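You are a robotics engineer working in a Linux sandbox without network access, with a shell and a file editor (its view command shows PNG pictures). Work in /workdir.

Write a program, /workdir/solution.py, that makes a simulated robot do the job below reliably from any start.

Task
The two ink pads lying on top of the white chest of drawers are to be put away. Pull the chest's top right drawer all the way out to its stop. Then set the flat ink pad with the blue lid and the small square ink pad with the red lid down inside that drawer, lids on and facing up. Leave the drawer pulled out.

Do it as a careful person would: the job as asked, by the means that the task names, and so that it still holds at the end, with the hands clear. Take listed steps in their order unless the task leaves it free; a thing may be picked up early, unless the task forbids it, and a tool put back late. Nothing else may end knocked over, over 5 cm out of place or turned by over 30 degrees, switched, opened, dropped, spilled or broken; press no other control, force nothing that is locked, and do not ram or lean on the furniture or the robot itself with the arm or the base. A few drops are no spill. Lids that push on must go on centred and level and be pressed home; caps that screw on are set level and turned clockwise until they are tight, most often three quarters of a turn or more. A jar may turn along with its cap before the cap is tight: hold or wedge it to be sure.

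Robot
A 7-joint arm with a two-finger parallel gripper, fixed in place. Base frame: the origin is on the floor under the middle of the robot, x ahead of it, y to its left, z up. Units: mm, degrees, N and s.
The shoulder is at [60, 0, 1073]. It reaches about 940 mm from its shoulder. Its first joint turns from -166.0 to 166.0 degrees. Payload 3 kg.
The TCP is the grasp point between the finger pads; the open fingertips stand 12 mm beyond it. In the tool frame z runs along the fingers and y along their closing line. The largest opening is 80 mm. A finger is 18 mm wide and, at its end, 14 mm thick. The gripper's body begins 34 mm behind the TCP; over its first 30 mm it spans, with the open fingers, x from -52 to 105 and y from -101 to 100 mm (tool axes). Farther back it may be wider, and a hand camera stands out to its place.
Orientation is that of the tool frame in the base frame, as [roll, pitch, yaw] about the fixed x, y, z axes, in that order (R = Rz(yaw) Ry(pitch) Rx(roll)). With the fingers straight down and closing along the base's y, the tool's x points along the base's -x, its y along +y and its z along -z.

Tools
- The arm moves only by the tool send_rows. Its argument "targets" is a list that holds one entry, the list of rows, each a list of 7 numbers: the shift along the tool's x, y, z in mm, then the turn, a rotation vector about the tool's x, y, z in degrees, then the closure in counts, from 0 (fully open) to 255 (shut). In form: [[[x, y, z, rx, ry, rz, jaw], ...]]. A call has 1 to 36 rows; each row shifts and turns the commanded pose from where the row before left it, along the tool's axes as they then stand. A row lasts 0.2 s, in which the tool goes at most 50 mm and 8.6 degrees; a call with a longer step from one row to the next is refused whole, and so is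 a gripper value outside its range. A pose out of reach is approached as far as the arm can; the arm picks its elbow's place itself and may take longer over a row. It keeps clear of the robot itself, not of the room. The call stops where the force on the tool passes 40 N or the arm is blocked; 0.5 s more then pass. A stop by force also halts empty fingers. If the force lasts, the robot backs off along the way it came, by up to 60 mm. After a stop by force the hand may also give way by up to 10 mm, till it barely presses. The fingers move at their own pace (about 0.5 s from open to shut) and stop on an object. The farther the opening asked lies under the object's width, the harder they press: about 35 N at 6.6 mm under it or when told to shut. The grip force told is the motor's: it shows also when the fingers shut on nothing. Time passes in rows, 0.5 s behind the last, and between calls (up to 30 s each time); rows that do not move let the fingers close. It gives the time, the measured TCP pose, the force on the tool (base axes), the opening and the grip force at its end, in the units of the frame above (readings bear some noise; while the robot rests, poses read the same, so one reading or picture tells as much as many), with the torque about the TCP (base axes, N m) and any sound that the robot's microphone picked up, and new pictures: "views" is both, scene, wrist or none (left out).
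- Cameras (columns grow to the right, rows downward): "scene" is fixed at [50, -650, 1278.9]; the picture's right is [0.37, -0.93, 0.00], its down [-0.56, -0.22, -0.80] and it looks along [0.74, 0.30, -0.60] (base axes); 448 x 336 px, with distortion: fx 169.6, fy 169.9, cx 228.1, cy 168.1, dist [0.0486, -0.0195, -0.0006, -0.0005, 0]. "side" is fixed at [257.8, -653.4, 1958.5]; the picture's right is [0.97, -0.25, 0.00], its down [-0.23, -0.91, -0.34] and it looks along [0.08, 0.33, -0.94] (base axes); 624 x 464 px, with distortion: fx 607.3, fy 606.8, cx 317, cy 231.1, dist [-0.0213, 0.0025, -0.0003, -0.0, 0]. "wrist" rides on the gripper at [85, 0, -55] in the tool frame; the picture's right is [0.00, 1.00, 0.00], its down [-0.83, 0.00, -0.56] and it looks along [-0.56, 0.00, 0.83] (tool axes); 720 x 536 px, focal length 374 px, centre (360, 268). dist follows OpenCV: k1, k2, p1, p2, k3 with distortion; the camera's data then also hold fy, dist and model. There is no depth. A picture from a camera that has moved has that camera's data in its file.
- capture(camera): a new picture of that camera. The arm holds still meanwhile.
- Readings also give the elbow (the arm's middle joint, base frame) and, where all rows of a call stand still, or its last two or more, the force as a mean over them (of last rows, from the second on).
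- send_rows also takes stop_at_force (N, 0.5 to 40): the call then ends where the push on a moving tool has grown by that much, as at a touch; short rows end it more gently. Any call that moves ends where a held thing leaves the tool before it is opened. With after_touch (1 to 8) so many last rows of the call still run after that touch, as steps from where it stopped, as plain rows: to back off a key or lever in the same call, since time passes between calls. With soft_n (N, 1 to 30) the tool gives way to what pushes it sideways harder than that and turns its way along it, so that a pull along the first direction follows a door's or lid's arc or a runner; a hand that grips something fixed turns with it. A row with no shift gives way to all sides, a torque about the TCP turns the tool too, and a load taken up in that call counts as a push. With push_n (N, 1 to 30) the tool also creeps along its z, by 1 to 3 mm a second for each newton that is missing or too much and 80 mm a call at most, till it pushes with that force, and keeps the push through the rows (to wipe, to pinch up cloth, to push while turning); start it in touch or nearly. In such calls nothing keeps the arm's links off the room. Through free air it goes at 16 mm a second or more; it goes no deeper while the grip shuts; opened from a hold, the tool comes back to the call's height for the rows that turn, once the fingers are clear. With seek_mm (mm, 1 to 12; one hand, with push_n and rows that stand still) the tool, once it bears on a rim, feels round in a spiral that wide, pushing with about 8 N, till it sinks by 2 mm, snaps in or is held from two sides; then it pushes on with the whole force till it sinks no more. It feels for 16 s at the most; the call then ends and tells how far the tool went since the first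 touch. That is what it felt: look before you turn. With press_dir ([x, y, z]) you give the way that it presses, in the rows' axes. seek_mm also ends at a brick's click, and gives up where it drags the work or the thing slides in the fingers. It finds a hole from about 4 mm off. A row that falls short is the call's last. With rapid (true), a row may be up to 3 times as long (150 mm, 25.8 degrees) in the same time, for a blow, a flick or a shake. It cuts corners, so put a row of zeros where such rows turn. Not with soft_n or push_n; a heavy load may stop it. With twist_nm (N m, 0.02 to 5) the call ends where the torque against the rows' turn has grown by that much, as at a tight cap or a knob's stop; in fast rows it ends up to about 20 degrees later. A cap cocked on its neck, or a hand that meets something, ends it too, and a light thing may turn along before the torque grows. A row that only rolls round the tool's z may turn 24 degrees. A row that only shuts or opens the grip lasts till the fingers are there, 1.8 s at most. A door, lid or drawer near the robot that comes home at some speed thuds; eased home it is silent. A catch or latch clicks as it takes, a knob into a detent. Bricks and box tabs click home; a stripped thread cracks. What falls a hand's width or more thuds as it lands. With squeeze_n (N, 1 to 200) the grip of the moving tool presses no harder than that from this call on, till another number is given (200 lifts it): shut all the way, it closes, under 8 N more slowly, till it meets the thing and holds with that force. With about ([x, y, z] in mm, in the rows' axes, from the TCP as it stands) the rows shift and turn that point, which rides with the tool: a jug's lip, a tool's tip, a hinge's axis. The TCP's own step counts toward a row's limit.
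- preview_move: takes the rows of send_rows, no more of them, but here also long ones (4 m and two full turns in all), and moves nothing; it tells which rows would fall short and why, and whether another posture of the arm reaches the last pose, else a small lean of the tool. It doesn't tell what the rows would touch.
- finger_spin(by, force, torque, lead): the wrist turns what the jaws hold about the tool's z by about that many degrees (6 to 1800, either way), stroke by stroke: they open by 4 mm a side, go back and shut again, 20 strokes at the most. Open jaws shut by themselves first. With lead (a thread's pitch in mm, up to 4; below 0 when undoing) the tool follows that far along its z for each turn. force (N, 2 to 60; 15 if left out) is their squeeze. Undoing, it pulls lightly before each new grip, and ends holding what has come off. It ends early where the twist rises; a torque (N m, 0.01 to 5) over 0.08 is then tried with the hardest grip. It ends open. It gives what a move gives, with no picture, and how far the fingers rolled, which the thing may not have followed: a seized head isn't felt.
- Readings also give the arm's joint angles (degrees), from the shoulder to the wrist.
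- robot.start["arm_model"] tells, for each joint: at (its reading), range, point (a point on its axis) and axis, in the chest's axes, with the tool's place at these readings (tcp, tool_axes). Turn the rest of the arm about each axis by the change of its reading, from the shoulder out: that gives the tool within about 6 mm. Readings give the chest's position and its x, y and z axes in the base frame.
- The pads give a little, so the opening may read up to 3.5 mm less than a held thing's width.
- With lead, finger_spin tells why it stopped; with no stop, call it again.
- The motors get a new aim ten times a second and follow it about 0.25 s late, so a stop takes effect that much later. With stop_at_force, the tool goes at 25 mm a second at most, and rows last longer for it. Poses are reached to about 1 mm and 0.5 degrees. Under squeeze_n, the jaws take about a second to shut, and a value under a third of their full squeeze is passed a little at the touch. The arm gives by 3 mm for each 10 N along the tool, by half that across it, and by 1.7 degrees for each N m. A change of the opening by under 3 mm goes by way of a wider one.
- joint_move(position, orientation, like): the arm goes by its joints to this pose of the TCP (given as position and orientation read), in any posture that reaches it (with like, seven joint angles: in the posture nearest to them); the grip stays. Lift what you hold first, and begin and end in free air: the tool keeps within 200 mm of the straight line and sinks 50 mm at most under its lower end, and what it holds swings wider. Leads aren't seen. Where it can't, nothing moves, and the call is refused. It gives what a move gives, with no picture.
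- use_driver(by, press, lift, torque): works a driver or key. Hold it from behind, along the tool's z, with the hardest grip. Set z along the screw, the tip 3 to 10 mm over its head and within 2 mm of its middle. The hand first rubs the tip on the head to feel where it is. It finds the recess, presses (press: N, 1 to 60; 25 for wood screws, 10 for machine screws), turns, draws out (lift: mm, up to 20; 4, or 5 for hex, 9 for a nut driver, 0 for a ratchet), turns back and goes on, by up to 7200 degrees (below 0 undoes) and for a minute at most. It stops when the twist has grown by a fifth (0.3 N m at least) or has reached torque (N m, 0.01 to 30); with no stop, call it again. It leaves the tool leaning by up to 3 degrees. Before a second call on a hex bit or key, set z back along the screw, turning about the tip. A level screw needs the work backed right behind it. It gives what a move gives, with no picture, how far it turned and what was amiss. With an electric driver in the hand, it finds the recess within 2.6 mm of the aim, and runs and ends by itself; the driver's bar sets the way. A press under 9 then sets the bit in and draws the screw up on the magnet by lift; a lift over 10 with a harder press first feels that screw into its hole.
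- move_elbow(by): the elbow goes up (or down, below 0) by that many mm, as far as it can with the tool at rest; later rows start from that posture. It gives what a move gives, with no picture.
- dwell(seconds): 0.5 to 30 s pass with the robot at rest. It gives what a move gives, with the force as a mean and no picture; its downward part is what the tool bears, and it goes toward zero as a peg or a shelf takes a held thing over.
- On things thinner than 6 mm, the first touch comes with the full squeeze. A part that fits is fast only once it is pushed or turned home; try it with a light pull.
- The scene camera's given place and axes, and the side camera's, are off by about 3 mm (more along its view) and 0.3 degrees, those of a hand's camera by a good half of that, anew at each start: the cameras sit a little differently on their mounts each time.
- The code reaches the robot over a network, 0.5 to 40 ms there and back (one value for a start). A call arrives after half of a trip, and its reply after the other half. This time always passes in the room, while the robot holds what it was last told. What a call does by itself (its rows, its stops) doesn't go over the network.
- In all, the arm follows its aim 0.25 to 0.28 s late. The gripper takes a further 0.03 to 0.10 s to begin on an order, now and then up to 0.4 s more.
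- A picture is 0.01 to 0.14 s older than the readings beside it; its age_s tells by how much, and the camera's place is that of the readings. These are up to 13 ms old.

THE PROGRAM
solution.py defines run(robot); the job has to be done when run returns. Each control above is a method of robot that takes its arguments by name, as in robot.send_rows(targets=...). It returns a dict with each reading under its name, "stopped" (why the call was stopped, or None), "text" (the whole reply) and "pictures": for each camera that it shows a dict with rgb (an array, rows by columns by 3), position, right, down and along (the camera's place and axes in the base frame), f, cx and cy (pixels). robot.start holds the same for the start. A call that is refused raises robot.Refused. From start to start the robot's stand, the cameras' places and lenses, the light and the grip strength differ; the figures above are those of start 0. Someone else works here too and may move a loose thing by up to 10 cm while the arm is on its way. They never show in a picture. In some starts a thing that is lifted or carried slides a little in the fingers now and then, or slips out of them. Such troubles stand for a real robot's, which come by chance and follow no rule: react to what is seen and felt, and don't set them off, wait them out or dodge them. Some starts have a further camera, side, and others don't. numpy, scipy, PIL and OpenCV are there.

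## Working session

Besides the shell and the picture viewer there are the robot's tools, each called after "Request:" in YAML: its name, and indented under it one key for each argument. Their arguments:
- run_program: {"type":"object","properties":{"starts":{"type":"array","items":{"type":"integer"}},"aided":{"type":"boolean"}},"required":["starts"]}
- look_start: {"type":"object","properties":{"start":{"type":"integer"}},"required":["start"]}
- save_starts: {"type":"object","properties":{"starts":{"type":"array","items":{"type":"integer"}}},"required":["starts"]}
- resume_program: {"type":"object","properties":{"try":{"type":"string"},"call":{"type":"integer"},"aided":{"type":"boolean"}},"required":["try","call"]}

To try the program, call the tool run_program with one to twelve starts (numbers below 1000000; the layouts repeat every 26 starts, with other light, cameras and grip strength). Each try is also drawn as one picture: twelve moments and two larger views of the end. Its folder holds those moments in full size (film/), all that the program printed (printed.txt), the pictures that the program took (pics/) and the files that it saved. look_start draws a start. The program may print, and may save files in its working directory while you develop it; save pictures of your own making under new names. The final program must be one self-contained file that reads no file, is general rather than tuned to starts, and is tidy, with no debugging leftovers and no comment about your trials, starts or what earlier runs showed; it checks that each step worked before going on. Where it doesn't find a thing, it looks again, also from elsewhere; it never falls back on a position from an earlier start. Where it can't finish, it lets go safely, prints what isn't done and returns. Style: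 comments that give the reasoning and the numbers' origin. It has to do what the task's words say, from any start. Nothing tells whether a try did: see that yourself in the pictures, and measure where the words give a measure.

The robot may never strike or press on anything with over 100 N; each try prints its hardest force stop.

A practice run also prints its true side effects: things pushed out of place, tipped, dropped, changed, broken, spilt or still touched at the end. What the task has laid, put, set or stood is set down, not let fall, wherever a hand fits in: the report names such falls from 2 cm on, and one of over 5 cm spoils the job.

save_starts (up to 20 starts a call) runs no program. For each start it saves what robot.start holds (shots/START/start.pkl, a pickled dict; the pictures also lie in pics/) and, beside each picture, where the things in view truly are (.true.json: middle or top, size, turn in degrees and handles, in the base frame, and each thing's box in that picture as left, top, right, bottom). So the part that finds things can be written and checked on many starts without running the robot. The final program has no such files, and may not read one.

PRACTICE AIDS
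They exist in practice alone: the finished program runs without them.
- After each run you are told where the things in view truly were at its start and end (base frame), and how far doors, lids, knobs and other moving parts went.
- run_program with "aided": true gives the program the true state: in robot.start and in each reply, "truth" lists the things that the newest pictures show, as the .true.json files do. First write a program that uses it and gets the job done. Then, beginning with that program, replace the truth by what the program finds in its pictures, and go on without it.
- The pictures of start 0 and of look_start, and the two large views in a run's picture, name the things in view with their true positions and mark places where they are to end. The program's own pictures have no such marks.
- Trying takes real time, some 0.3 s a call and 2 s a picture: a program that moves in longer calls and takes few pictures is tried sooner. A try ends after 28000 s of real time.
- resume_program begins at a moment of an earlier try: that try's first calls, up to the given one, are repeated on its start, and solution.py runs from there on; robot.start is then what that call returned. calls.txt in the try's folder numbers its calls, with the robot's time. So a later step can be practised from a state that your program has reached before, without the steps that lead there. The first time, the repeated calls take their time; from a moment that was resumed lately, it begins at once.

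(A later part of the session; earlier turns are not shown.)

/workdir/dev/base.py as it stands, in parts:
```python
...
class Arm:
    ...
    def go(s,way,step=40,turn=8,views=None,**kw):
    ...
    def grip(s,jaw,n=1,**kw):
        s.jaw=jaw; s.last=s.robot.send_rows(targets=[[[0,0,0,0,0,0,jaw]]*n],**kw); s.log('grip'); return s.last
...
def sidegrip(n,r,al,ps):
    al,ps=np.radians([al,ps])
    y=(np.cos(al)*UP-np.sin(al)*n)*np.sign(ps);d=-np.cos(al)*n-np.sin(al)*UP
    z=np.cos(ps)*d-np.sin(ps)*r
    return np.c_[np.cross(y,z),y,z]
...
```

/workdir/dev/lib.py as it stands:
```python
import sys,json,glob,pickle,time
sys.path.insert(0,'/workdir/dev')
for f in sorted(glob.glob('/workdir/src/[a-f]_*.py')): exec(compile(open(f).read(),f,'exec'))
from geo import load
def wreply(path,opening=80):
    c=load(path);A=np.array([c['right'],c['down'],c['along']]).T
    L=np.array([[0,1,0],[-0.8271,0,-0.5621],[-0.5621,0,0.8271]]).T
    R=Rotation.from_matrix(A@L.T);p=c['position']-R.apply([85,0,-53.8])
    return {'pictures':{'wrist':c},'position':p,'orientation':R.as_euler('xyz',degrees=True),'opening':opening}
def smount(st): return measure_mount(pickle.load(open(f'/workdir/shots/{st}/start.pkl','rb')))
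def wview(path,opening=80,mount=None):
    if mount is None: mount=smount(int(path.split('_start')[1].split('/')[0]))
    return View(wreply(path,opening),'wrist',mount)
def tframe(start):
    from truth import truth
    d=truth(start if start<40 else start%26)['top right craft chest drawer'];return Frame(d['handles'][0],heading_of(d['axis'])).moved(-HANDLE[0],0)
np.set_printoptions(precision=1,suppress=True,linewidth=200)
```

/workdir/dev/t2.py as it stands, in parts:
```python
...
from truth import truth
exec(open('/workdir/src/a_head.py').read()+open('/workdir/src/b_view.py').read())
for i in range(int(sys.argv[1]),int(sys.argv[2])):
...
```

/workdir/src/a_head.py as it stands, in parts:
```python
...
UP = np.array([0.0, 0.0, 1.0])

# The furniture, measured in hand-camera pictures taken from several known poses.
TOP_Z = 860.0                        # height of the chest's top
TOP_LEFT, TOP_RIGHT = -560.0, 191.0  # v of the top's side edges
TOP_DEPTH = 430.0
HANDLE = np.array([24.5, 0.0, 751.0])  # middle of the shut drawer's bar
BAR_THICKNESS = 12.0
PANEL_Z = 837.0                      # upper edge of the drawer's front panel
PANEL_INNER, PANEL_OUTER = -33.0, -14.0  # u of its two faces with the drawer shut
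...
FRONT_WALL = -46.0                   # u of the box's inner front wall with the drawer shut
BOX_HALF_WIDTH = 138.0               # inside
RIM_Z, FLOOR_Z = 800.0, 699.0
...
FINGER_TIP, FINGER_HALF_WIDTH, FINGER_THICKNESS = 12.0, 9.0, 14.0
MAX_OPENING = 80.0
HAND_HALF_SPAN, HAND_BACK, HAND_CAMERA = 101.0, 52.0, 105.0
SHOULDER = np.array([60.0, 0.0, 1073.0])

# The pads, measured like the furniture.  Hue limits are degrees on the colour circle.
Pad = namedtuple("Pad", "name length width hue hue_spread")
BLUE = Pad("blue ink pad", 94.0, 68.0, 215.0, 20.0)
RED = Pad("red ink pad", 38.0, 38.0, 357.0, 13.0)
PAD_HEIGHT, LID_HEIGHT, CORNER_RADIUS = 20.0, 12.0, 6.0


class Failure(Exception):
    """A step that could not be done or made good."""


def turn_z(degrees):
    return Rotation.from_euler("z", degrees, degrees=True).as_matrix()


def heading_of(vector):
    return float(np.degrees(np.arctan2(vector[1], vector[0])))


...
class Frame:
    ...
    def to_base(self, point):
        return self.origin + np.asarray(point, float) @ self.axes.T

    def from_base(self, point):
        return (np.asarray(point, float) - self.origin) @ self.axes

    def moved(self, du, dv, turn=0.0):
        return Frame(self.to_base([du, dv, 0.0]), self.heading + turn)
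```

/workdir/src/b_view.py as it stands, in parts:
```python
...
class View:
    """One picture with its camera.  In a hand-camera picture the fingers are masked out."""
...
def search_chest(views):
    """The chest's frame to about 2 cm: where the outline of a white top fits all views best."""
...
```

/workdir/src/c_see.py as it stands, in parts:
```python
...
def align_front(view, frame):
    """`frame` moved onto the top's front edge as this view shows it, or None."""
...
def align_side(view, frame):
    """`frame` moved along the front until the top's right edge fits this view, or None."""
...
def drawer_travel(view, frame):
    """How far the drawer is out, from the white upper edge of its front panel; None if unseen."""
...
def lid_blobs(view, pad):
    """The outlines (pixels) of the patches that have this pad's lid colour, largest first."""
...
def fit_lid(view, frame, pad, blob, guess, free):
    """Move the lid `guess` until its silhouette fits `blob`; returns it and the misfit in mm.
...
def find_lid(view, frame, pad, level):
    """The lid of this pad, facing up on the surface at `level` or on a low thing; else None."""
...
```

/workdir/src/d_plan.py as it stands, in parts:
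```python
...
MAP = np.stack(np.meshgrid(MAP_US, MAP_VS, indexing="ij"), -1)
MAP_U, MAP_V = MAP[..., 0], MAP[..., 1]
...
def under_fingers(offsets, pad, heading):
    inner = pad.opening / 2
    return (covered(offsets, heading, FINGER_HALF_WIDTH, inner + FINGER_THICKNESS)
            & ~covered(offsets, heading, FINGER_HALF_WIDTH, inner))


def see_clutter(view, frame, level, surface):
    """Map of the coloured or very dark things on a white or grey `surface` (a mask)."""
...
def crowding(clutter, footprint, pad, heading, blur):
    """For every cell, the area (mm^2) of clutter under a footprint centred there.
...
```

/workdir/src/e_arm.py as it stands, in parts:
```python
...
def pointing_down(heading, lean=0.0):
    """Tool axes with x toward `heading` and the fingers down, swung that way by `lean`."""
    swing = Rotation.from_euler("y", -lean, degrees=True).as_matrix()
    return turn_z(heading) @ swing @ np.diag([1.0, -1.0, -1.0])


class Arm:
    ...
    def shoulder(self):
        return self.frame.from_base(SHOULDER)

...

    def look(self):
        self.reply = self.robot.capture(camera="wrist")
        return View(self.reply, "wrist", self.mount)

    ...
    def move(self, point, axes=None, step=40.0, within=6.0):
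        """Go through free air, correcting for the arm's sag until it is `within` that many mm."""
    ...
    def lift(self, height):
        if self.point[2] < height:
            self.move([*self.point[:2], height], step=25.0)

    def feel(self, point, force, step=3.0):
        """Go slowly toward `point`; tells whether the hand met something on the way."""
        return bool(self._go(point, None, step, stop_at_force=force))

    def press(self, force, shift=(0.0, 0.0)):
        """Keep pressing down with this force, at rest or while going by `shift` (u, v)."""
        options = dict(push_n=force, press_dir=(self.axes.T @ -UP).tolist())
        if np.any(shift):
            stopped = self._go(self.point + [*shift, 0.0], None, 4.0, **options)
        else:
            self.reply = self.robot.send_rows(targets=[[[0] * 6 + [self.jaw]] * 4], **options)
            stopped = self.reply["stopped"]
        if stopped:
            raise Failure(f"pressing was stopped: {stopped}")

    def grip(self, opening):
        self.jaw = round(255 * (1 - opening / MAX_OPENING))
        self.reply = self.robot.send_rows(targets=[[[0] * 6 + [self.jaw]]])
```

```bash
cd /workdir && python3 - <<'EOF'
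s=open('src/a_head.py').read()
i=s.index("SHOULDER = np"); j=s.index("class Failure")
s=s[:i]+'''SHOULDER = np.array([60.0, 0.0, 1073.0])
REACH = 795.0                        # of the upright hand, level from the shoulder (807 at most)
WRIST_RANGE = (-100.0, 205.0)        # the last joint's range, with some left for the elbow's swing

# The pads, measured like the furniture.  Hue limits are degrees on the colour circle.  The
# fingers open to `opening` round a pad and take it `offset` from its middle, toward the camera:
# that keeps the back of the hand off the drawer's front wall.
Pad = namedtuple("Pad", "name length width hue hue_spread opening offset")
BLUE = Pad("blue ink pad", 94.0, 68.0, 215.0, 20.0, 80.0, 8.0)
RED = Pad("red ink pad", 38.0, 38.0, 357.0, 13.0, 54.0, 0.0)
PAD_HEIGHT, LID_HEIGHT, CORNER_RADIUS = 20.0, 12.0, 6.0
GRIP_DEPTH = 6.0                     # TCP under the lid's top: the tips clear the surface by 2
CLEAR_Z = TOP_Z + 70.0               # the fingertips pass 25 over the things lying on the top


'''+s[j:]
open('src/a_head.py','w').write(s)
s=open('src/d_plan.py').read()
s=s.replace("""    inner = pad.opening / 2
""","""    offsets, inner = offsets - pad.offset * turn_z(heading)[:2, 0], pad.opening / 2
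""")
open('src/d_plan.py','w').write(s)
EOF
cat > src/f_job.py <<'EOF'
# ---------------------------------------------------------------------------------- the job

class Job:
    def __init__(self, robot):
        self.arm = Arm(robot)
        self.travel = 0.0        # how far the drawer is out
        self.last_seen = {}      # pad -> the middle of its lid
        self.drawer_clutter = None

    # The chest and its drawer

    def find_chest(self):
        """Give the arm the chest's frame: roughly from all cameras, then finely from near by."""
        arm = self.arm
        views = [View(arm.reply, camera, arm.mount) for camera in arm.reply["pictures"]]
        middle = [-TOP_DEPTH / 2, (TOP_LEFT + TOP_RIGHT) / 2, TOP_Z]
        # Only the hand turns until the chest is found, as a wall may be near.  Its camera looks
        # against the tool's x.
        headings = [heading_of(arm.point - search_chest(views).to_base(middle))]
        headings += [heading_of(SHOULDER - arm.point) + turn for turn in (-60, 0, 60, 130, 190)]
        for heading in headings:
            arm.move(arm.point, pointing_down(heading))
            views.append(arm.look())
            frame = align_front(views[-1], search_chest(views))
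            if frame:
                break
        else:
            raise Failure("the chest of drawers was not found")
        arm.frame = frame
        self.remember(self.survey())
        for point in ([60, 20, 1050], [100, 90, 1080], [60, -60, 1120]):
            arm.move(point, pointing_down(0))
            view = arm.look()
            frame = align_front(view, arm.frame)
            frame = frame and align_side(view, frame)
            if frame:
                arm.frame = frame
                return
        raise Failure("the corner of the chest's top was not seen")

    def survey(self):
        """A view of the whole top."""
        self.arm.move([150, (TOP_LEFT + TOP_RIGHT) / 2, 1170], pointing_down(0))
        view = self.arm.look()
        self.arm.frame = align_front(view, self.arm.frame) or self.arm.frame
        return view

    def remember(self, view):
        for pad in (BLUE, RED):
            lid = find_lid(view, self.arm.frame, pad, TOP_Z)
            if lid:
                self.last_seen[pad] = lid.top

    def see_drawer(self):
        """A view of the drawer over its whole travel, and the travel that it shows (or None)."""
        self.arm.lift(CLEAR_Z)
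        self.arm.move([200, 0, 1000], pointing_down(0, 20))
        view = self.arm.look()
        return view, drawer_travel(view, self.arm.frame)

    def open_drawer(self):
        at_stop = False
        for _ in range(7):
            # The panel of the shut drawer is hidden under the top.
            seen = self.see_drawer()[1]
            if at_stop and (seen is None or seen > self.travel - 6):
                return
            self.travel = self.travel if seen is None else seen
            try:
                if self.travel < 125:
                    self.pull_handle()
                else:
                    at_stop = self.pull_panel()
            except Failure as trouble:
                print(f"Pulling the drawer again: {trouble}.")
        raise Failure("the drawer did not come out to its stop")

    def pull_handle(self):
        """Draw the drawer out by its bar until the hand fits between the top and the panel."""
        arm = self.arm
        # The jaws close from above and below.  The hand comes 30 degrees from the side away
        # from the shoulder and 10 from above, which leaves the wrist room in front of the base.
        side = 1 if arm.shoulder[1] < 0 else -1
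        level = turn_z(30 * side) @ [[0, 0, -1], [-side, 0, 0], [0, side, 0]]
        axes = Rotation.from_euler("y", -10, degrees=True).as_matrix() @ level
        bar, along = HANDLE + [self.travel, 0, 0], axes[:, 2]
        arm.grip(MAX_OPENING)
        arm.move([bar[0] + 120, 0, 950], pointing_down(0))
        arm.move([bar[0] + 90, 30 * side, 900], axes)
        arm.move(bar - 50 * along, axes, within=2.0)
        try:
            if arm.feel(bar + 2 * along, 8, step=5.0):
                raise Failure("the fingers met something before the handle")
            arm.grip(0)
            if abs(arm.opening - BAR_THICKNESS) > 4:
                raise Failure("the fingers missed the handle")
            start = arm.point
            arm.feel(start + [140 - self.travel, 0, 0], 30, step=5.0)
            self.travel += arm.point[0] - start[0]
        finally:
            arm.grip(MAX_OPENING)
            arm.move(arm.point - 35 * along, step=20.0)
            arm.move([arm.point[0] + 10, 20 * side, 950])

    def pull_panel(self):
        """Hook the shut fingers behind the panel and pull; tells whether the stop was felt."""
        arm = self.arm
        # Leaning the fingers toward the robot keeps the wrist away from the shoulder.
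        axes = pointing_down(0, 12)
        tip = (axes @ [FINGER_HALF_WIDTH, 0, FINGER_TIP])[0]
        depth = PANEL_Z - 12                 # the fingertips stay above the rim of the box
        u = self.travel + PANEL_INNER - tip - 10
        arm.grip(0)
        arm.move([u, 0, PANEL_Z + 55], axes, within=2.0)
        if arm.feel([u, 0, depth], 5, step=5.0):
            raise Failure("the fingers met something behind the panel")
        # The runners take 10 N at most.  A real stop holds in the same place a second time.
        at_stop = False
        for _ in range(4):
            held = arm.feel([TOP_DEPTH + PANEL_INNER - 40, 0, depth], 20, step=8.0)
            before, self.travel = self.travel, arm.point[0] + tip - PANEL_INNER
            arm.move(arm.point - [10, 0, 0])
            at_stop = held and self.travel < before + 3
            if at_stop or not held:
                break
        arm.grip(MAX_OPENING)
        return at_stop

    # Where pads and hand may be

    def floor(self, margin=0.0):
        """The part of the drawer's floor that is clear of the top, `margin` in from its walls."""
        return ((MAP_U > margin) & (MAP_U < self.travel + FRONT_WALL - margin)
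                & (np.abs(MAP_V) < BOX_HALF_WIDTH - margin))

    def hand_fits(self, pad, level, heading, margin):
        """Where the pad's middle may be for the upright hand to hold it with this heading."""
        axes = turn_z(heading)[:2, :2]
        tcp = MAP + pad.offset * axes[:, 0]
        corners = [axes @ (x, y) for x in (-HAND_BACK, HAND_CAMERA)
                   for y in (-HAND_HALF_SPAN, HAND_HALF_SPAN)]
        low, high = tcp + np.min(corners, axis=0), tcp + np.max(corners, axis=0)
        if level == TOP_Z:
            reached = np.linalg.norm(tcp - self.arm.shoulder[:2], axis=-1) < REACH - margin
            return reached & (low[..., 1] > TOP_LEFT + margin)
        # The hand is down in the box then, and its camera has to clear the top's edge.
        room = BOX_HALF_WIDTH - 8 - margin
        return ((low[..., 0] > 30) & (high[..., 0] < self.travel + FRONT_WALL - 8 - margin)
                & (low[..., 1] > -room) & (high[..., 1] < room))

    def choose_spot(self, pad, side):
        """The place on the drawer's floor with most room for the pad and the opening fingers.

        The hand only fits with its camera toward the back (heading 180).  Among equal places
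        the one farthest to `side` is taken, which leaves room for the other pad.
        """
        view, _ = self.see_drawer()
        self.drawer_clutter = see_clutter(view, self.arm.frame, FLOOR_Z, self.floor(4.0))
        taken = self.drawer_clutter | ~self.floor()
        cost = sum(crowding(taken, shape, pad, 180.0, 5.0) for shape in (under_pad, under_fingers))
        cost = np.where(self.hand_fits(pad, FLOOR_Z, 180.0, 4.0), cost - side * MAP_V / 20, np.inf)
        if cost.min() > 150:
            raise Failure(f"there is no free place for the {pad.name} in the drawer")
        return MAP.reshape(-1, 2)[cost.argmin()]

    # The pads

    def look_down(self, pad, point):
        """Look for the pad on the top with the camera straight over `point`."""
        arm = self.arm
        outward = (point - arm.shoulder)[:2]
        distance = np.linalg.norm(outward)
        # A lean of 34 degrees points the camera straight down and puts it 40 beyond the TCP.
        tcp = arm.shoulder[:2] + outward * min(distance - 40, REACH + 40) / distance
        arm.lift(CLEAR_Z)
        arm.move([*tcp, TOP_Z + 140], pointing_down(heading_of(outward), 34))
        view = arm.look()
        return find_lid(view, arm.frame, pad, TOP_Z), view

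    def locate(self, pad):
        """The pad's lid on the top and the view that shows it, searching wider if need be."""
        for again in (False, True):
            if again:
                self.arm.lift(CLEAR_Z)
                self.last_seen.pop(pad, None)
                self.remember(self.survey())
            if pad in self.last_seen:
                lid, view = self.look_down(pad, self.last_seen[pad])
                if lid:
                    self.last_seen[pad] = lid.top
                    return lid, view
        for v in (-100, -350, 100):
            lid, view = self.look_down(pad, np.array([-100, v, TOP_Z]))
            if lid:
                self.last_seen[pad] = lid.top
                return lid, view
        raise Failure(f"the {pad.name} was not found")

    def hover(self, pad, lid, offset, axes):
        """Hold the TCP over lid.top + offset and look again, for the pad may have been moved."""
        arm = self.arm
        arm.move(lid.top + offset + 45 * UP, axes, within=3.0)
        level = TOP_Z if lid.top[2] > RIM_Z else FLOOR_Z
        now = find_lid(arm.look(), arm.frame, pad, level)
        if now is None or np.linalg.norm(now.top - lid.top) > 8:
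            raise Failure(f"the {pad.name} is no longer where it was")
        return now

    def touch_lid(self, pad, lid, offset):
        """Come down until a fingertip rests on the lid, with the TCP at lid.top + offset."""
        arm = self.arm
        goal = lid.top + offset
        arm.move(goal + 12 * UP, step=20.0, within=1.5)
        if not arm.feel(goal - 7 * UP, 3, step=2.0) or arm.point[2] > goal[2] + 7:
            raise Failure(f"the lid of the {pad.name} was not felt where it was seen")

    def slide(self, pad, lid, way):
        """Draw the pad along `way` under the shut fingers, which reach farther when they lean."""
        arm = self.arm
        outward = (lid.top - arm.shoulder)[:2]
        # Each degree of lean adds about 3 mm of reach.
        lean = np.clip((np.linalg.norm(outward) - REACH + 20) / 3, 0, 40)
        axes = pointing_down(heading_of(outward), lean)
        offset = -axes @ [-FINGER_HALF_WIDTH * min(lean / 5, 1), 0, FINGER_TIP]
        lid = self.hover(pad, lid, offset, axes)
        arm.grip(0)
        self.touch_lid(pad, lid, offset)
        for point in way:
            arm.press(5, point + offset[:2] - arm.point[:2])
        self.last_seen[pad] = arm.point - offset
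        arm.lift(CLEAR_Z)
        arm.grip(MAX_OPENING)

    def pick(self, pad, lid, heading):
        arm = self.arm
        lid = self.hover(pad, lid, pad.offset * turn_z(heading)[:, 0], pointing_down(heading))
        heading += (heading_of(lid.axes[:, 0]) - heading + 45) % 90 - 45
        axes = pointing_down(heading)
        goal = lid.top + axes @ [pad.offset, 0, GRIP_DEPTH]
        arm.grip(pad.opening)
        arm.move(goal + 26 * UP, axes, step=20.0, within=1.0)
        if arm.feel(goal, 4) and arm.point[2] > goal[2] + 3:
            raise Failure(f"a finger met something beside the {pad.name}")
        arm.grip(0)
        if abs(arm.opening - pad.width + 1) > 3.5:
            raise Failure(f"the fingers did not close on the {pad.name}")

    def held_lid(self, pad):
        """The lid of the pad in the hand; it can only have slid or turned between the fingers."""
        arm = self.arm
        view = arm.look()
        expected = Lid(arm.point - arm.axes @ [pad.offset, 0, GRIP_DEPTH], arm.axes * [1, -1, -1])
        fits = [fit_lid(view, arm.frame, pad, blob, expected, [0, 2, 4])
                for blob in lid_blobs(view, pad)]
        return min(fits + [(expected, 2.0)], key=lambda fit: fit[1])[0]

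    def set_down(self, pad, spot):
        """Carry the pad low over the top, then over the drawer, and lower it until it stands."""
        arm = self.arm
        axes = pointing_down(180)
        height = max(TOP_Z + 55, arm.point[2] + 25)
        tcp = spot - [pad.offset, 0]
        arm.lift(height)
        arm.move([min(arm.point[0], -50), tcp[1], height], axes, step=30.0)
        arm.move([*tcp, height], axes, step=30.0)
        # From the rim down the hand's body is inside the box, so it goes by feel.
        arm.move([*tcp, RIM_Z - 20], axes, step=30.0, within=1.5)
        lid = self.held_lid(pad)
        tcp[0] += np.clip(spot[0] - lid.top[0], -25, 6)
        if not arm.feel([*tcp, FLOOR_Z + 8], 3):
            raise Failure(f"the {pad.name} did not come to stand")
        self.last_seen[pad] = np.array([*spot, FLOOR_Z + PAD_HEIGHT])
        arm.grip(pad.opening)
        arm.lift(FLOOR_Z + 70)

    def press_home(self, pad, shift):
        """Press the lid home, and slide the pad by `shift` along v under the pressing finger."""
        arm = self.arm
        arm.grip(MAX_OPENING if shift else pad.opening)
        lid = find_lid(arm.look(), arm.frame, pad, FLOOR_Z)
        if lid is None:
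            raise Failure(f"the {pad.name} is not lying lid up in the drawer")
        # One finger of the open hand reaches farther to the side than the hand's middle can go.
        aside = -np.sign(shift) * (MAX_OPENING + FINGER_THICKNESS) / 2
        arm.grip(MAX_OPENING if shift else 0)
        self.touch_lid(pad, lid, np.array([0, aside, FINGER_TIP]))
        arm.press(12)
        if shift:
            arm.press(5, (0, shift))
        arm.lift(CLEAR_Z)

    def put_away(self, pad, side):
        arm = self.arm
        spot = self.choose_spot(pad, side)
        for _ in range(8):
            try:
                arm.grip(MAX_OPENING)
                lid, view = self.locate(pad)
                top = (MAP_U < -3) & (MAP_V > TOP_LEFT + 3) & (MAP_V < TOP_RIGHT - 3)
                clutter = see_clutter(view, arm.frame, TOP_Z, top)
                allowed = (MAP_U <= -24) & (MAP_V > TOP_LEFT + 40) & (MAP_V < TOP_RIGHT - 40)
                heading, way = plan_grasp(
                    pad, lid, clutter, allowed,
                    lambda heading, margin: self.hand_fits(pad, TOP_Z, heading, margin), arm.shoulder)
                if way:
                    self.slide(pad, lid, way)
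                    continue
                self.pick(pad, lid, heading)
                self.set_down(pad, spot)
                self.press_home(pad, -46 if side < 0 else 0)
                return
            except Failure as trouble:
                print(f"Trying again: {trouble}.")
                arm.grip(MAX_OPENING)
                arm.lift(CLEAR_Z)
        raise Failure(f"the {pad.name} could not be put away")


def run(robot):
    job = Job(robot)
    try:
        job.find_chest()
        job.open_drawer()
        job.put_away(BLUE, -1)
        job.put_away(RED, 1)
        job.see_drawer()
    except Failure as trouble:
        print(f"Not done: {trouble}.")
EOF
cat > dev/tail.py <<'EOF'


# ---- development logging
import functools, sys
np.set_printoptions(precision=1, suppress=True, linewidth=220)
_LOG = []
def _fmt(x):
    if isinstance(x, Lid): return f"Lid({x.top},{heading_of(x.axes[:,0]):.1f},tilt {np.degrees(np.arccos(np.clip(x.axes[2,2],-1,1))):.1f})"
    if isinstance(x, Pad): return x.name[:3]
    if isinstance(x, (View, Job, Arm)) or callable(x): return ""
    if isinstance(x, np.ndarray): return str(x) if x.size < 5 else ""
    if isinstance(x, (tuple, list)): return "(" + " ".join(map(_fmt, x)) + ")"
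    if isinstance(x, float): return f"{x:.1f}"
    if isinstance(x, Frame): return f"F({x.origin[:2]},{x.heading:.2f})"
    return str(x)
def _wrap(owner, name):
    f = getattr(owner, name)
    @functools.wraps(f)
    def g(*a, **k):
        try:
            r = f(*a, **k)
        except Exception as e:
            _LOG.append(f"* {name}{_fmt(a)} !! {e}"); raise
        _LOG.append(f"* {name}{_fmt(a)} -> {_fmt(r)}" + (f" travel {a[0].travel:.1f}" if 'pull' in name else "") + (f" {_fmt(a[0].arm.frame)}" if name in ('find_chest','survey') else "") + (f" rel {a[0].arm.axes.T@(r.top-a[0].arm.point)}" if name=='held_lid' else ""))
        return r
    setattr(owner, name, g)
for _n in list(vars(Job)):
    if not _n.startswith('_') and _n not in ('floor', 'hand_fits', 'look_down', 'remember', 'wall_room'): _wrap(Job, _n)
_pg = plan_grasp
def plan_grasp(*a):
    r = _pg(*a); _LOG.append(f"* plan -> {_fmt(r)}"); return r
class _Spy:
    def __init__(s, robot): s.r = robot; s.start = robot.start; s.Refused = robot.Refused; s.n = 0; s.job = None
    def __getattr__(s, name):
        f = getattr(s.r, name)
        def g(**k):
            l = f(**k); s.n += 1
            fr = _JOB[0].arm.frame
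            o = {x: k[x] for x in k if x not in ('targets', 'press_dir', 'camera')}
            t = ""
            for th in (l.get('truth') or []):
                if th['name'].startswith(('blue ink', 'red ink')): t += f" [{th['name'].replace(' ink pad','').replace(' ink cube','')} {fr.from_base(th['centre'])}]"
            if 'position' in l:
                _LOG.append(f"{s.n} {name[:4]} {len(k['targets'][0]) if 'targets' in k else ''} {o or ''} t{l['time']} p{fr.from_base(l['position'])} F{l['force']} op {l['opening']} q{np.round(l['joint angles']).astype(int)} {(l['stopped'] or '')[:90]} {l.get('heard','')}{t}")
            return l
        return g
_JOB = []
_init = Job.__init__
def _init2(s, robot): _JOB[:] = [s]; _init(s, robot)
Job.__init__ = _init2
_run = run
def run(robot):
    try: _run(_Spy(robot))
    finally: open('log.txt', 'w').write("\n".join(_LOG) + "\n")
EOF
cat > dev/build.sh <<'EOF'
#!/bin/bash
cd /workdir; cat src/[a-f]_*.py > solution.py; [ "$1" = dev ] && cat dev/tail.py >> solution.py; python3 -c "import ast;ast.parse(open('solution.py').read())"; wc -l solution.py
EOF
chmod +x dev/build.sh; dev/build.sh dev; python3 - <<'EOF'
exec(open('/workdir/dev/lib.py').read())
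from base import sidegrip
np.set_printoptions(precision=3)
for side in (1,-1):
    level = turn_z(30 * side) @ [[0, 0, -1], [-side, 0, 0], [0, side, 0]]
    print(np.abs(Rotation.from_euler("y", -10, degrees=True).as_matrix() @ level-sidegrip(np.array([1.,0,0]),np.array([0,1.,0]),10,30*side)).max())
EOF
```

```text
962 solution.py
1.1102230246251565e-16
1.1102230246251565e-16
```

Request:
run_program:
  starts: [0,1]
  aided: true

```text
start 0: the program crashed; ended at 4 s after 2 calls; force stops 0; side effects: chest drawer8 was not taken as far as it goes; picture: runs/007_start0/film.png
truly, at the start (base frame, mm): top right craft chest drawer middle [490.0, -680.0, 735.0], slid to 0.0 (shut 0.0, open 343.0); blue ink pad middle [681.0, -341.0, 867.0], turned -135.0 degrees; red ink cube middle [488.0, -530.0, 867.0], turned -135.0 degrees; red ink cube lid middle [488.0, -530.0, 874.0], turned -135.0 degrees; kitchen scale tare button middle [352.0, -690.0, 879.0], slid to -0.0 (shut 0.0, open 2.0)
truly, at the end (base frame, mm): top right craft chest drawer middle [490.0, -680.0, 735.0], slid to 0.0 (shut 0.0, open 343.0); blue ink pad middle [681.0, -341.0, 867.0], turned -135.0 degrees; red ink cube middle [488.0, -530.0, 867.0], turned -135.0 degrees; red ink cube lid middle [488.0, -530.0, 874.0], turned -135.0 degrees; kitchen scale tare button middle [352.0, -690.0, 879.0], slid to -0.0 (shut 0.0, open 2.0)
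truly, parts that move: top right craft chest drawer slides from 0 (shut) to 343 (open) mm: 0 at the start, 0 to 0 on the way, 0 at the end; kitchen scale tare button slides from 0 (shut) to 2 (open) mm: -0 at the start, -0 to -0 on the way, -0 at the end
Traceback (most recent call last):
  File "solution.py", line 961, in run
    try: _run(_Spy(robot))
         ~~~~^^^^^^^^^^^^^
  File "solution.py", line 902, in run
    job.find_chest()
    ~~~~~~~~~~~~~~^^
  File "solution.py", line 929, in g
    r = f(*a, **k)
  File "solution.py", line 603, in find_chest
    views.append(arm.look())
                 ~~~~~~~~^^
  File "solution.py", line 516, in look
    return View(self.reply, "wrist", self.mount)
  File "solution.py", line 108, in __init__
    self.position = reply["position"] + tool_axes(reply) @ mount
                    ~~~~~^^^^^^^^^^^^
KeyError: 'position'

start 1: the program crashed; ended at 5 s after 2 calls; force stops 0; side effects: chest drawer8 was not taken as far as it goes; picture: runs/007_start1/film.png
truly, at the start (base frame, mm): top right craft chest drawer middle [715.0, 596.0, 735.0], slid to 0.0 (shut 0.0, open 343.0); blue ink pad middle [376.0, 787.0, 867.0], turned -45.0 degrees; red ink cube middle [566.0, 594.0, 867.0], turned -45.0 degrees; red ink cube lid middle [566.0, 594.0, 874.0], turned -45.0 degrees; blue ink pad lid middle [376.0, 787.0, 874.0], turned -45.0 degrees; bundle of envelopes middle [552.0, 735.0, 867.0], turned -41.0 degrees
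truly, at the end (base frame, mm): top right craft chest drawer middle [715.0, 596.0, 735.0], slid to 0.0 (shut 0.0, open 343.0); blue ink pad middle [376.0, 787.0, 867.0], turned -45.0 degrees; red ink cube middle [566.0, 594.0, 867.0], turned -45.0 degrees; red ink cube lid middle [566.0, 594.0, 874.0], turned -45.0 degrees; blue ink pad lid middle [376.0, 787.0, 874.0], turned -45.0 degrees; bundle of envelopes middle [552.0, 735.0, 867.0], turned -41.0 degrees
truly, parts that move: top right craft chest drawer slides from 0 (shut) to 343 (open) mm: 0 at the start, 0 to 0 on the way, 0 at the end
Traceback (most recent call last):
  File "solution.py", line 961, in run
    try: _run(_Spy(robot))
         ~~~~^^^^^^^^^^^^^
  File "solution.py", line 902, in run
    job.find_chest()
    ~~~~~~~~~~~~~~^^
  File "solution.py", line 929, in g
    r = f(*a, **k)
  File "solution.py", line 603, in find_chest
    views.append(arm.look())
                 ~~~~~~~~^^
  File "solution.py", line 516, in look
    return View(self.reply, "wrist", self.mount)
  File "solution.py", line 108, in __init__
    self.position = reply["position"] + tool_axes(reply) @ mount
                    ~~~~~^^^^^^^^^^^^
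KeyError: 'position'
```

```bash
cd /workdir && python3 - <<'EOF'
s=open('src/e_arm.py').read()
s=s.replace('''        self.reply = self.robot.capture(camera="wrist")
''','''        self._rest(views="wrist")
''')
s=s.replace('''    def look(self):''','''    def _rest(self, rows=1, **options):
        self.reply = self.robot.send_rows(targets=[[[0] * 6 + [self.jaw]] * rows], **options)
        return self.reply["stopped"]

    def look(self):''')
s=s.replace('''            self.reply = self.robot.send_rows(targets=[[[0] * 6 + [self.jaw]] * 4], **options)
            stopped = self.reply["stopped"]
''','''            stopped = self._rest(4, **options)
''')
s=s.replace('''        self.reply = self.robot.send_rows(targets=[[[0] * 6 + [self.jaw]]])
''','''        self._rest()
''')
open('src/e_arm.py','w').write(s)
EOF
dev/build.sh dev
```

```text
965 solution.py
```

Request:
run_program:
  starts: [0,1]
  aided: true

```text
start 0: the program ran to its end; ended at 152 s after 85 calls; force stops 0; side effects: chest drawer8 was not taken as far as it goes; picture: runs/008_start0/film.png
truly, at the start (base frame, mm): top right craft chest drawer middle [490.0, -680.0, 735.0], slid to 0.0 (shut 0.0, open 343.0); blue ink pad middle [681.0, -341.0, 867.0], turned -135.0 degrees; red ink cube middle [488.0, -530.0, 867.0], turned -135.0 degrees; red ink cube lid middle [488.0, -530.0, 874.0], turned -135.0 degrees; kitchen scale tare button middle [352.0, -690.0, 879.0], slid to -0.0 (shut 0.0, open 2.0)
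truly, at the end (base frame, mm): top right craft chest drawer middle [490.0, -680.0, 735.0], slid to 0.0 (shut 0.0, open 343.0); blue ink pad middle [681.0, -341.0, 867.0], turned -135.0 degrees; red ink cube middle [488.0, -530.0, 867.0], turned -135.0 degrees; kitchen scale tare button middle [352.0, -690.0, 879.0], slid to -0.0 (shut 0.0, open 2.0); red ink cube lid middle [488.0, -530.0, 874.0], turned -135.0 degrees; kitchen scale middle [453.0, -707.0, 869.0], turned -132.0 degrees; bundle of envelopes middle [629.0, -516.0, 867.0], turned -131.0 degrees
truly, parts that move: top right craft chest drawer slides from 0 (shut) to 343 (open) mm: 0 at the start, 0 to 0 on the way, 0 at the end; kitchen scale tare button slides from 0 (shut) to 2 (open) mm: -0 at the start, -0 to -0 on the way, -0 at the end; second right craft chest drawer slides from 0 (shut) to 343 (open) mm: 0 at the start, 0 to 0 on the way, 0 at the end
Pulling the drawer again: the fingers missed the handle.
Pulling the drawer again: the fingers missed the handle.
Pulling the drawer again: the fingers missed the handle.
Pulling the drawer again: the fingers missed the handle.
Pulling the drawer again: the fingers missed the handle.
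Pulling the drawer again: the fingers missed the handle.
Pulling the drawer again: the fingers missed the handle.
Not done: the drawer did not come out to its stop.

start 1: the program ran to its end; ended at 192 s after 105 calls; force stops 0; side effects: none; picture: runs/008_start1/film.png
truly, at the start (base frame, mm): top right craft chest drawer middle [715.0, 596.0, 735.0], slid to 0.0 (shut 0.0, open 343.0); blue ink pad middle [376.0, 787.0, 867.0], turned -45.0 degrees; red ink cube middle [566.0, 594.0, 867.0], turned -45.0 degrees; red ink cube lid middle [566.0, 594.0, 874.0], turned -45.0 degrees; blue ink pad lid middle [376.0, 787.0, 874.0], turned -45.0 degrees; bundle of envelopes middle [552.0, 735.0, 867.0], turned -41.0 degrees
truly, at the end (base frame, mm): top right craft chest drawer middle [472.0, 354.0, 735.0], slid to 343.0 (shut 0.0, open 343.0); blue ink pad middle [388.0, 364.0, 707.0], turned 45.0 degrees; top right craft chest drawer inside top [513.0, 394.0, 699.0], turned -45.0 degrees; red ink cube middle [467.0, 315.0, 707.0], turned -45.0 degrees; red ink cube lid middle [467.0, 315.0, 713.0], turned -45.0 degrees; blue ink pad lid middle [388.0, 364.0, 713.0], turned 45.0 degrees; orange ink pad lid middle [544.0, 341.0, 713.0], turned -48.0 degrees; pink ink pad lid middle [458.0, 427.0, 713.0], turned -42.0 degrees; orange ink pad middle [544.0, 341.0, 707.0], turned -48.0 degrees; pink ink pad middle [458.0, 427.0, 707.0], turned -42.0 degrees; kitchen scale tare button middle [726.0, 458.0, 879.0], slid to -0.0 (shut 0.0, open 2.0); purple ink pad lid middle [615.0, 412.0, 713.0], turned -42.0 degrees; brown ink pad lid middle [529.0, 498.0, 713.0], turned -45.0 degrees; purple ink pad middle [615.0, 412.0,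 707.0], turned -42.0 degrees; brown ink pad middle [529.0, 498.0, 707.0], turned -45.0 degrees; kitchen scale middle [742.0, 559.0, 869.0], turned -42.0 degrees
truly, parts that move: top right craft chest drawer slides from 0 (shut) to 343 (open) mm: 0 at the start, 0 to 343 on the way, 343 at the end; kitchen scale tare button slides from 0 (shut) to 2 (open) mm: -0 at the start, -0 to -0 on the way, -0 at the end; second right craft chest drawer slides from 0 (shut) to 343 (open) mm: 0 at the start, 0 to 0 on the way, 0 at the end; stamp press lid turns from 0 (shut) to 178 (open) degrees: -0 at the start, -0 to -0 on the way, -0 at the end; top left craft chest drawer slides from 0 (shut) to 343 (open) mm: 0 at the start, 0 to 0 on the way, 0 at the end; third right craft chest drawer slides from 0 (shut) to 343 (open) mm: 0 at the start, 0 to 0 on the way, 0 at the end; second left craft chest drawer slides from 0 (shut) to 343 (open) mm: 0 at the start, 0 to 0 on the way, 0 at the end
```

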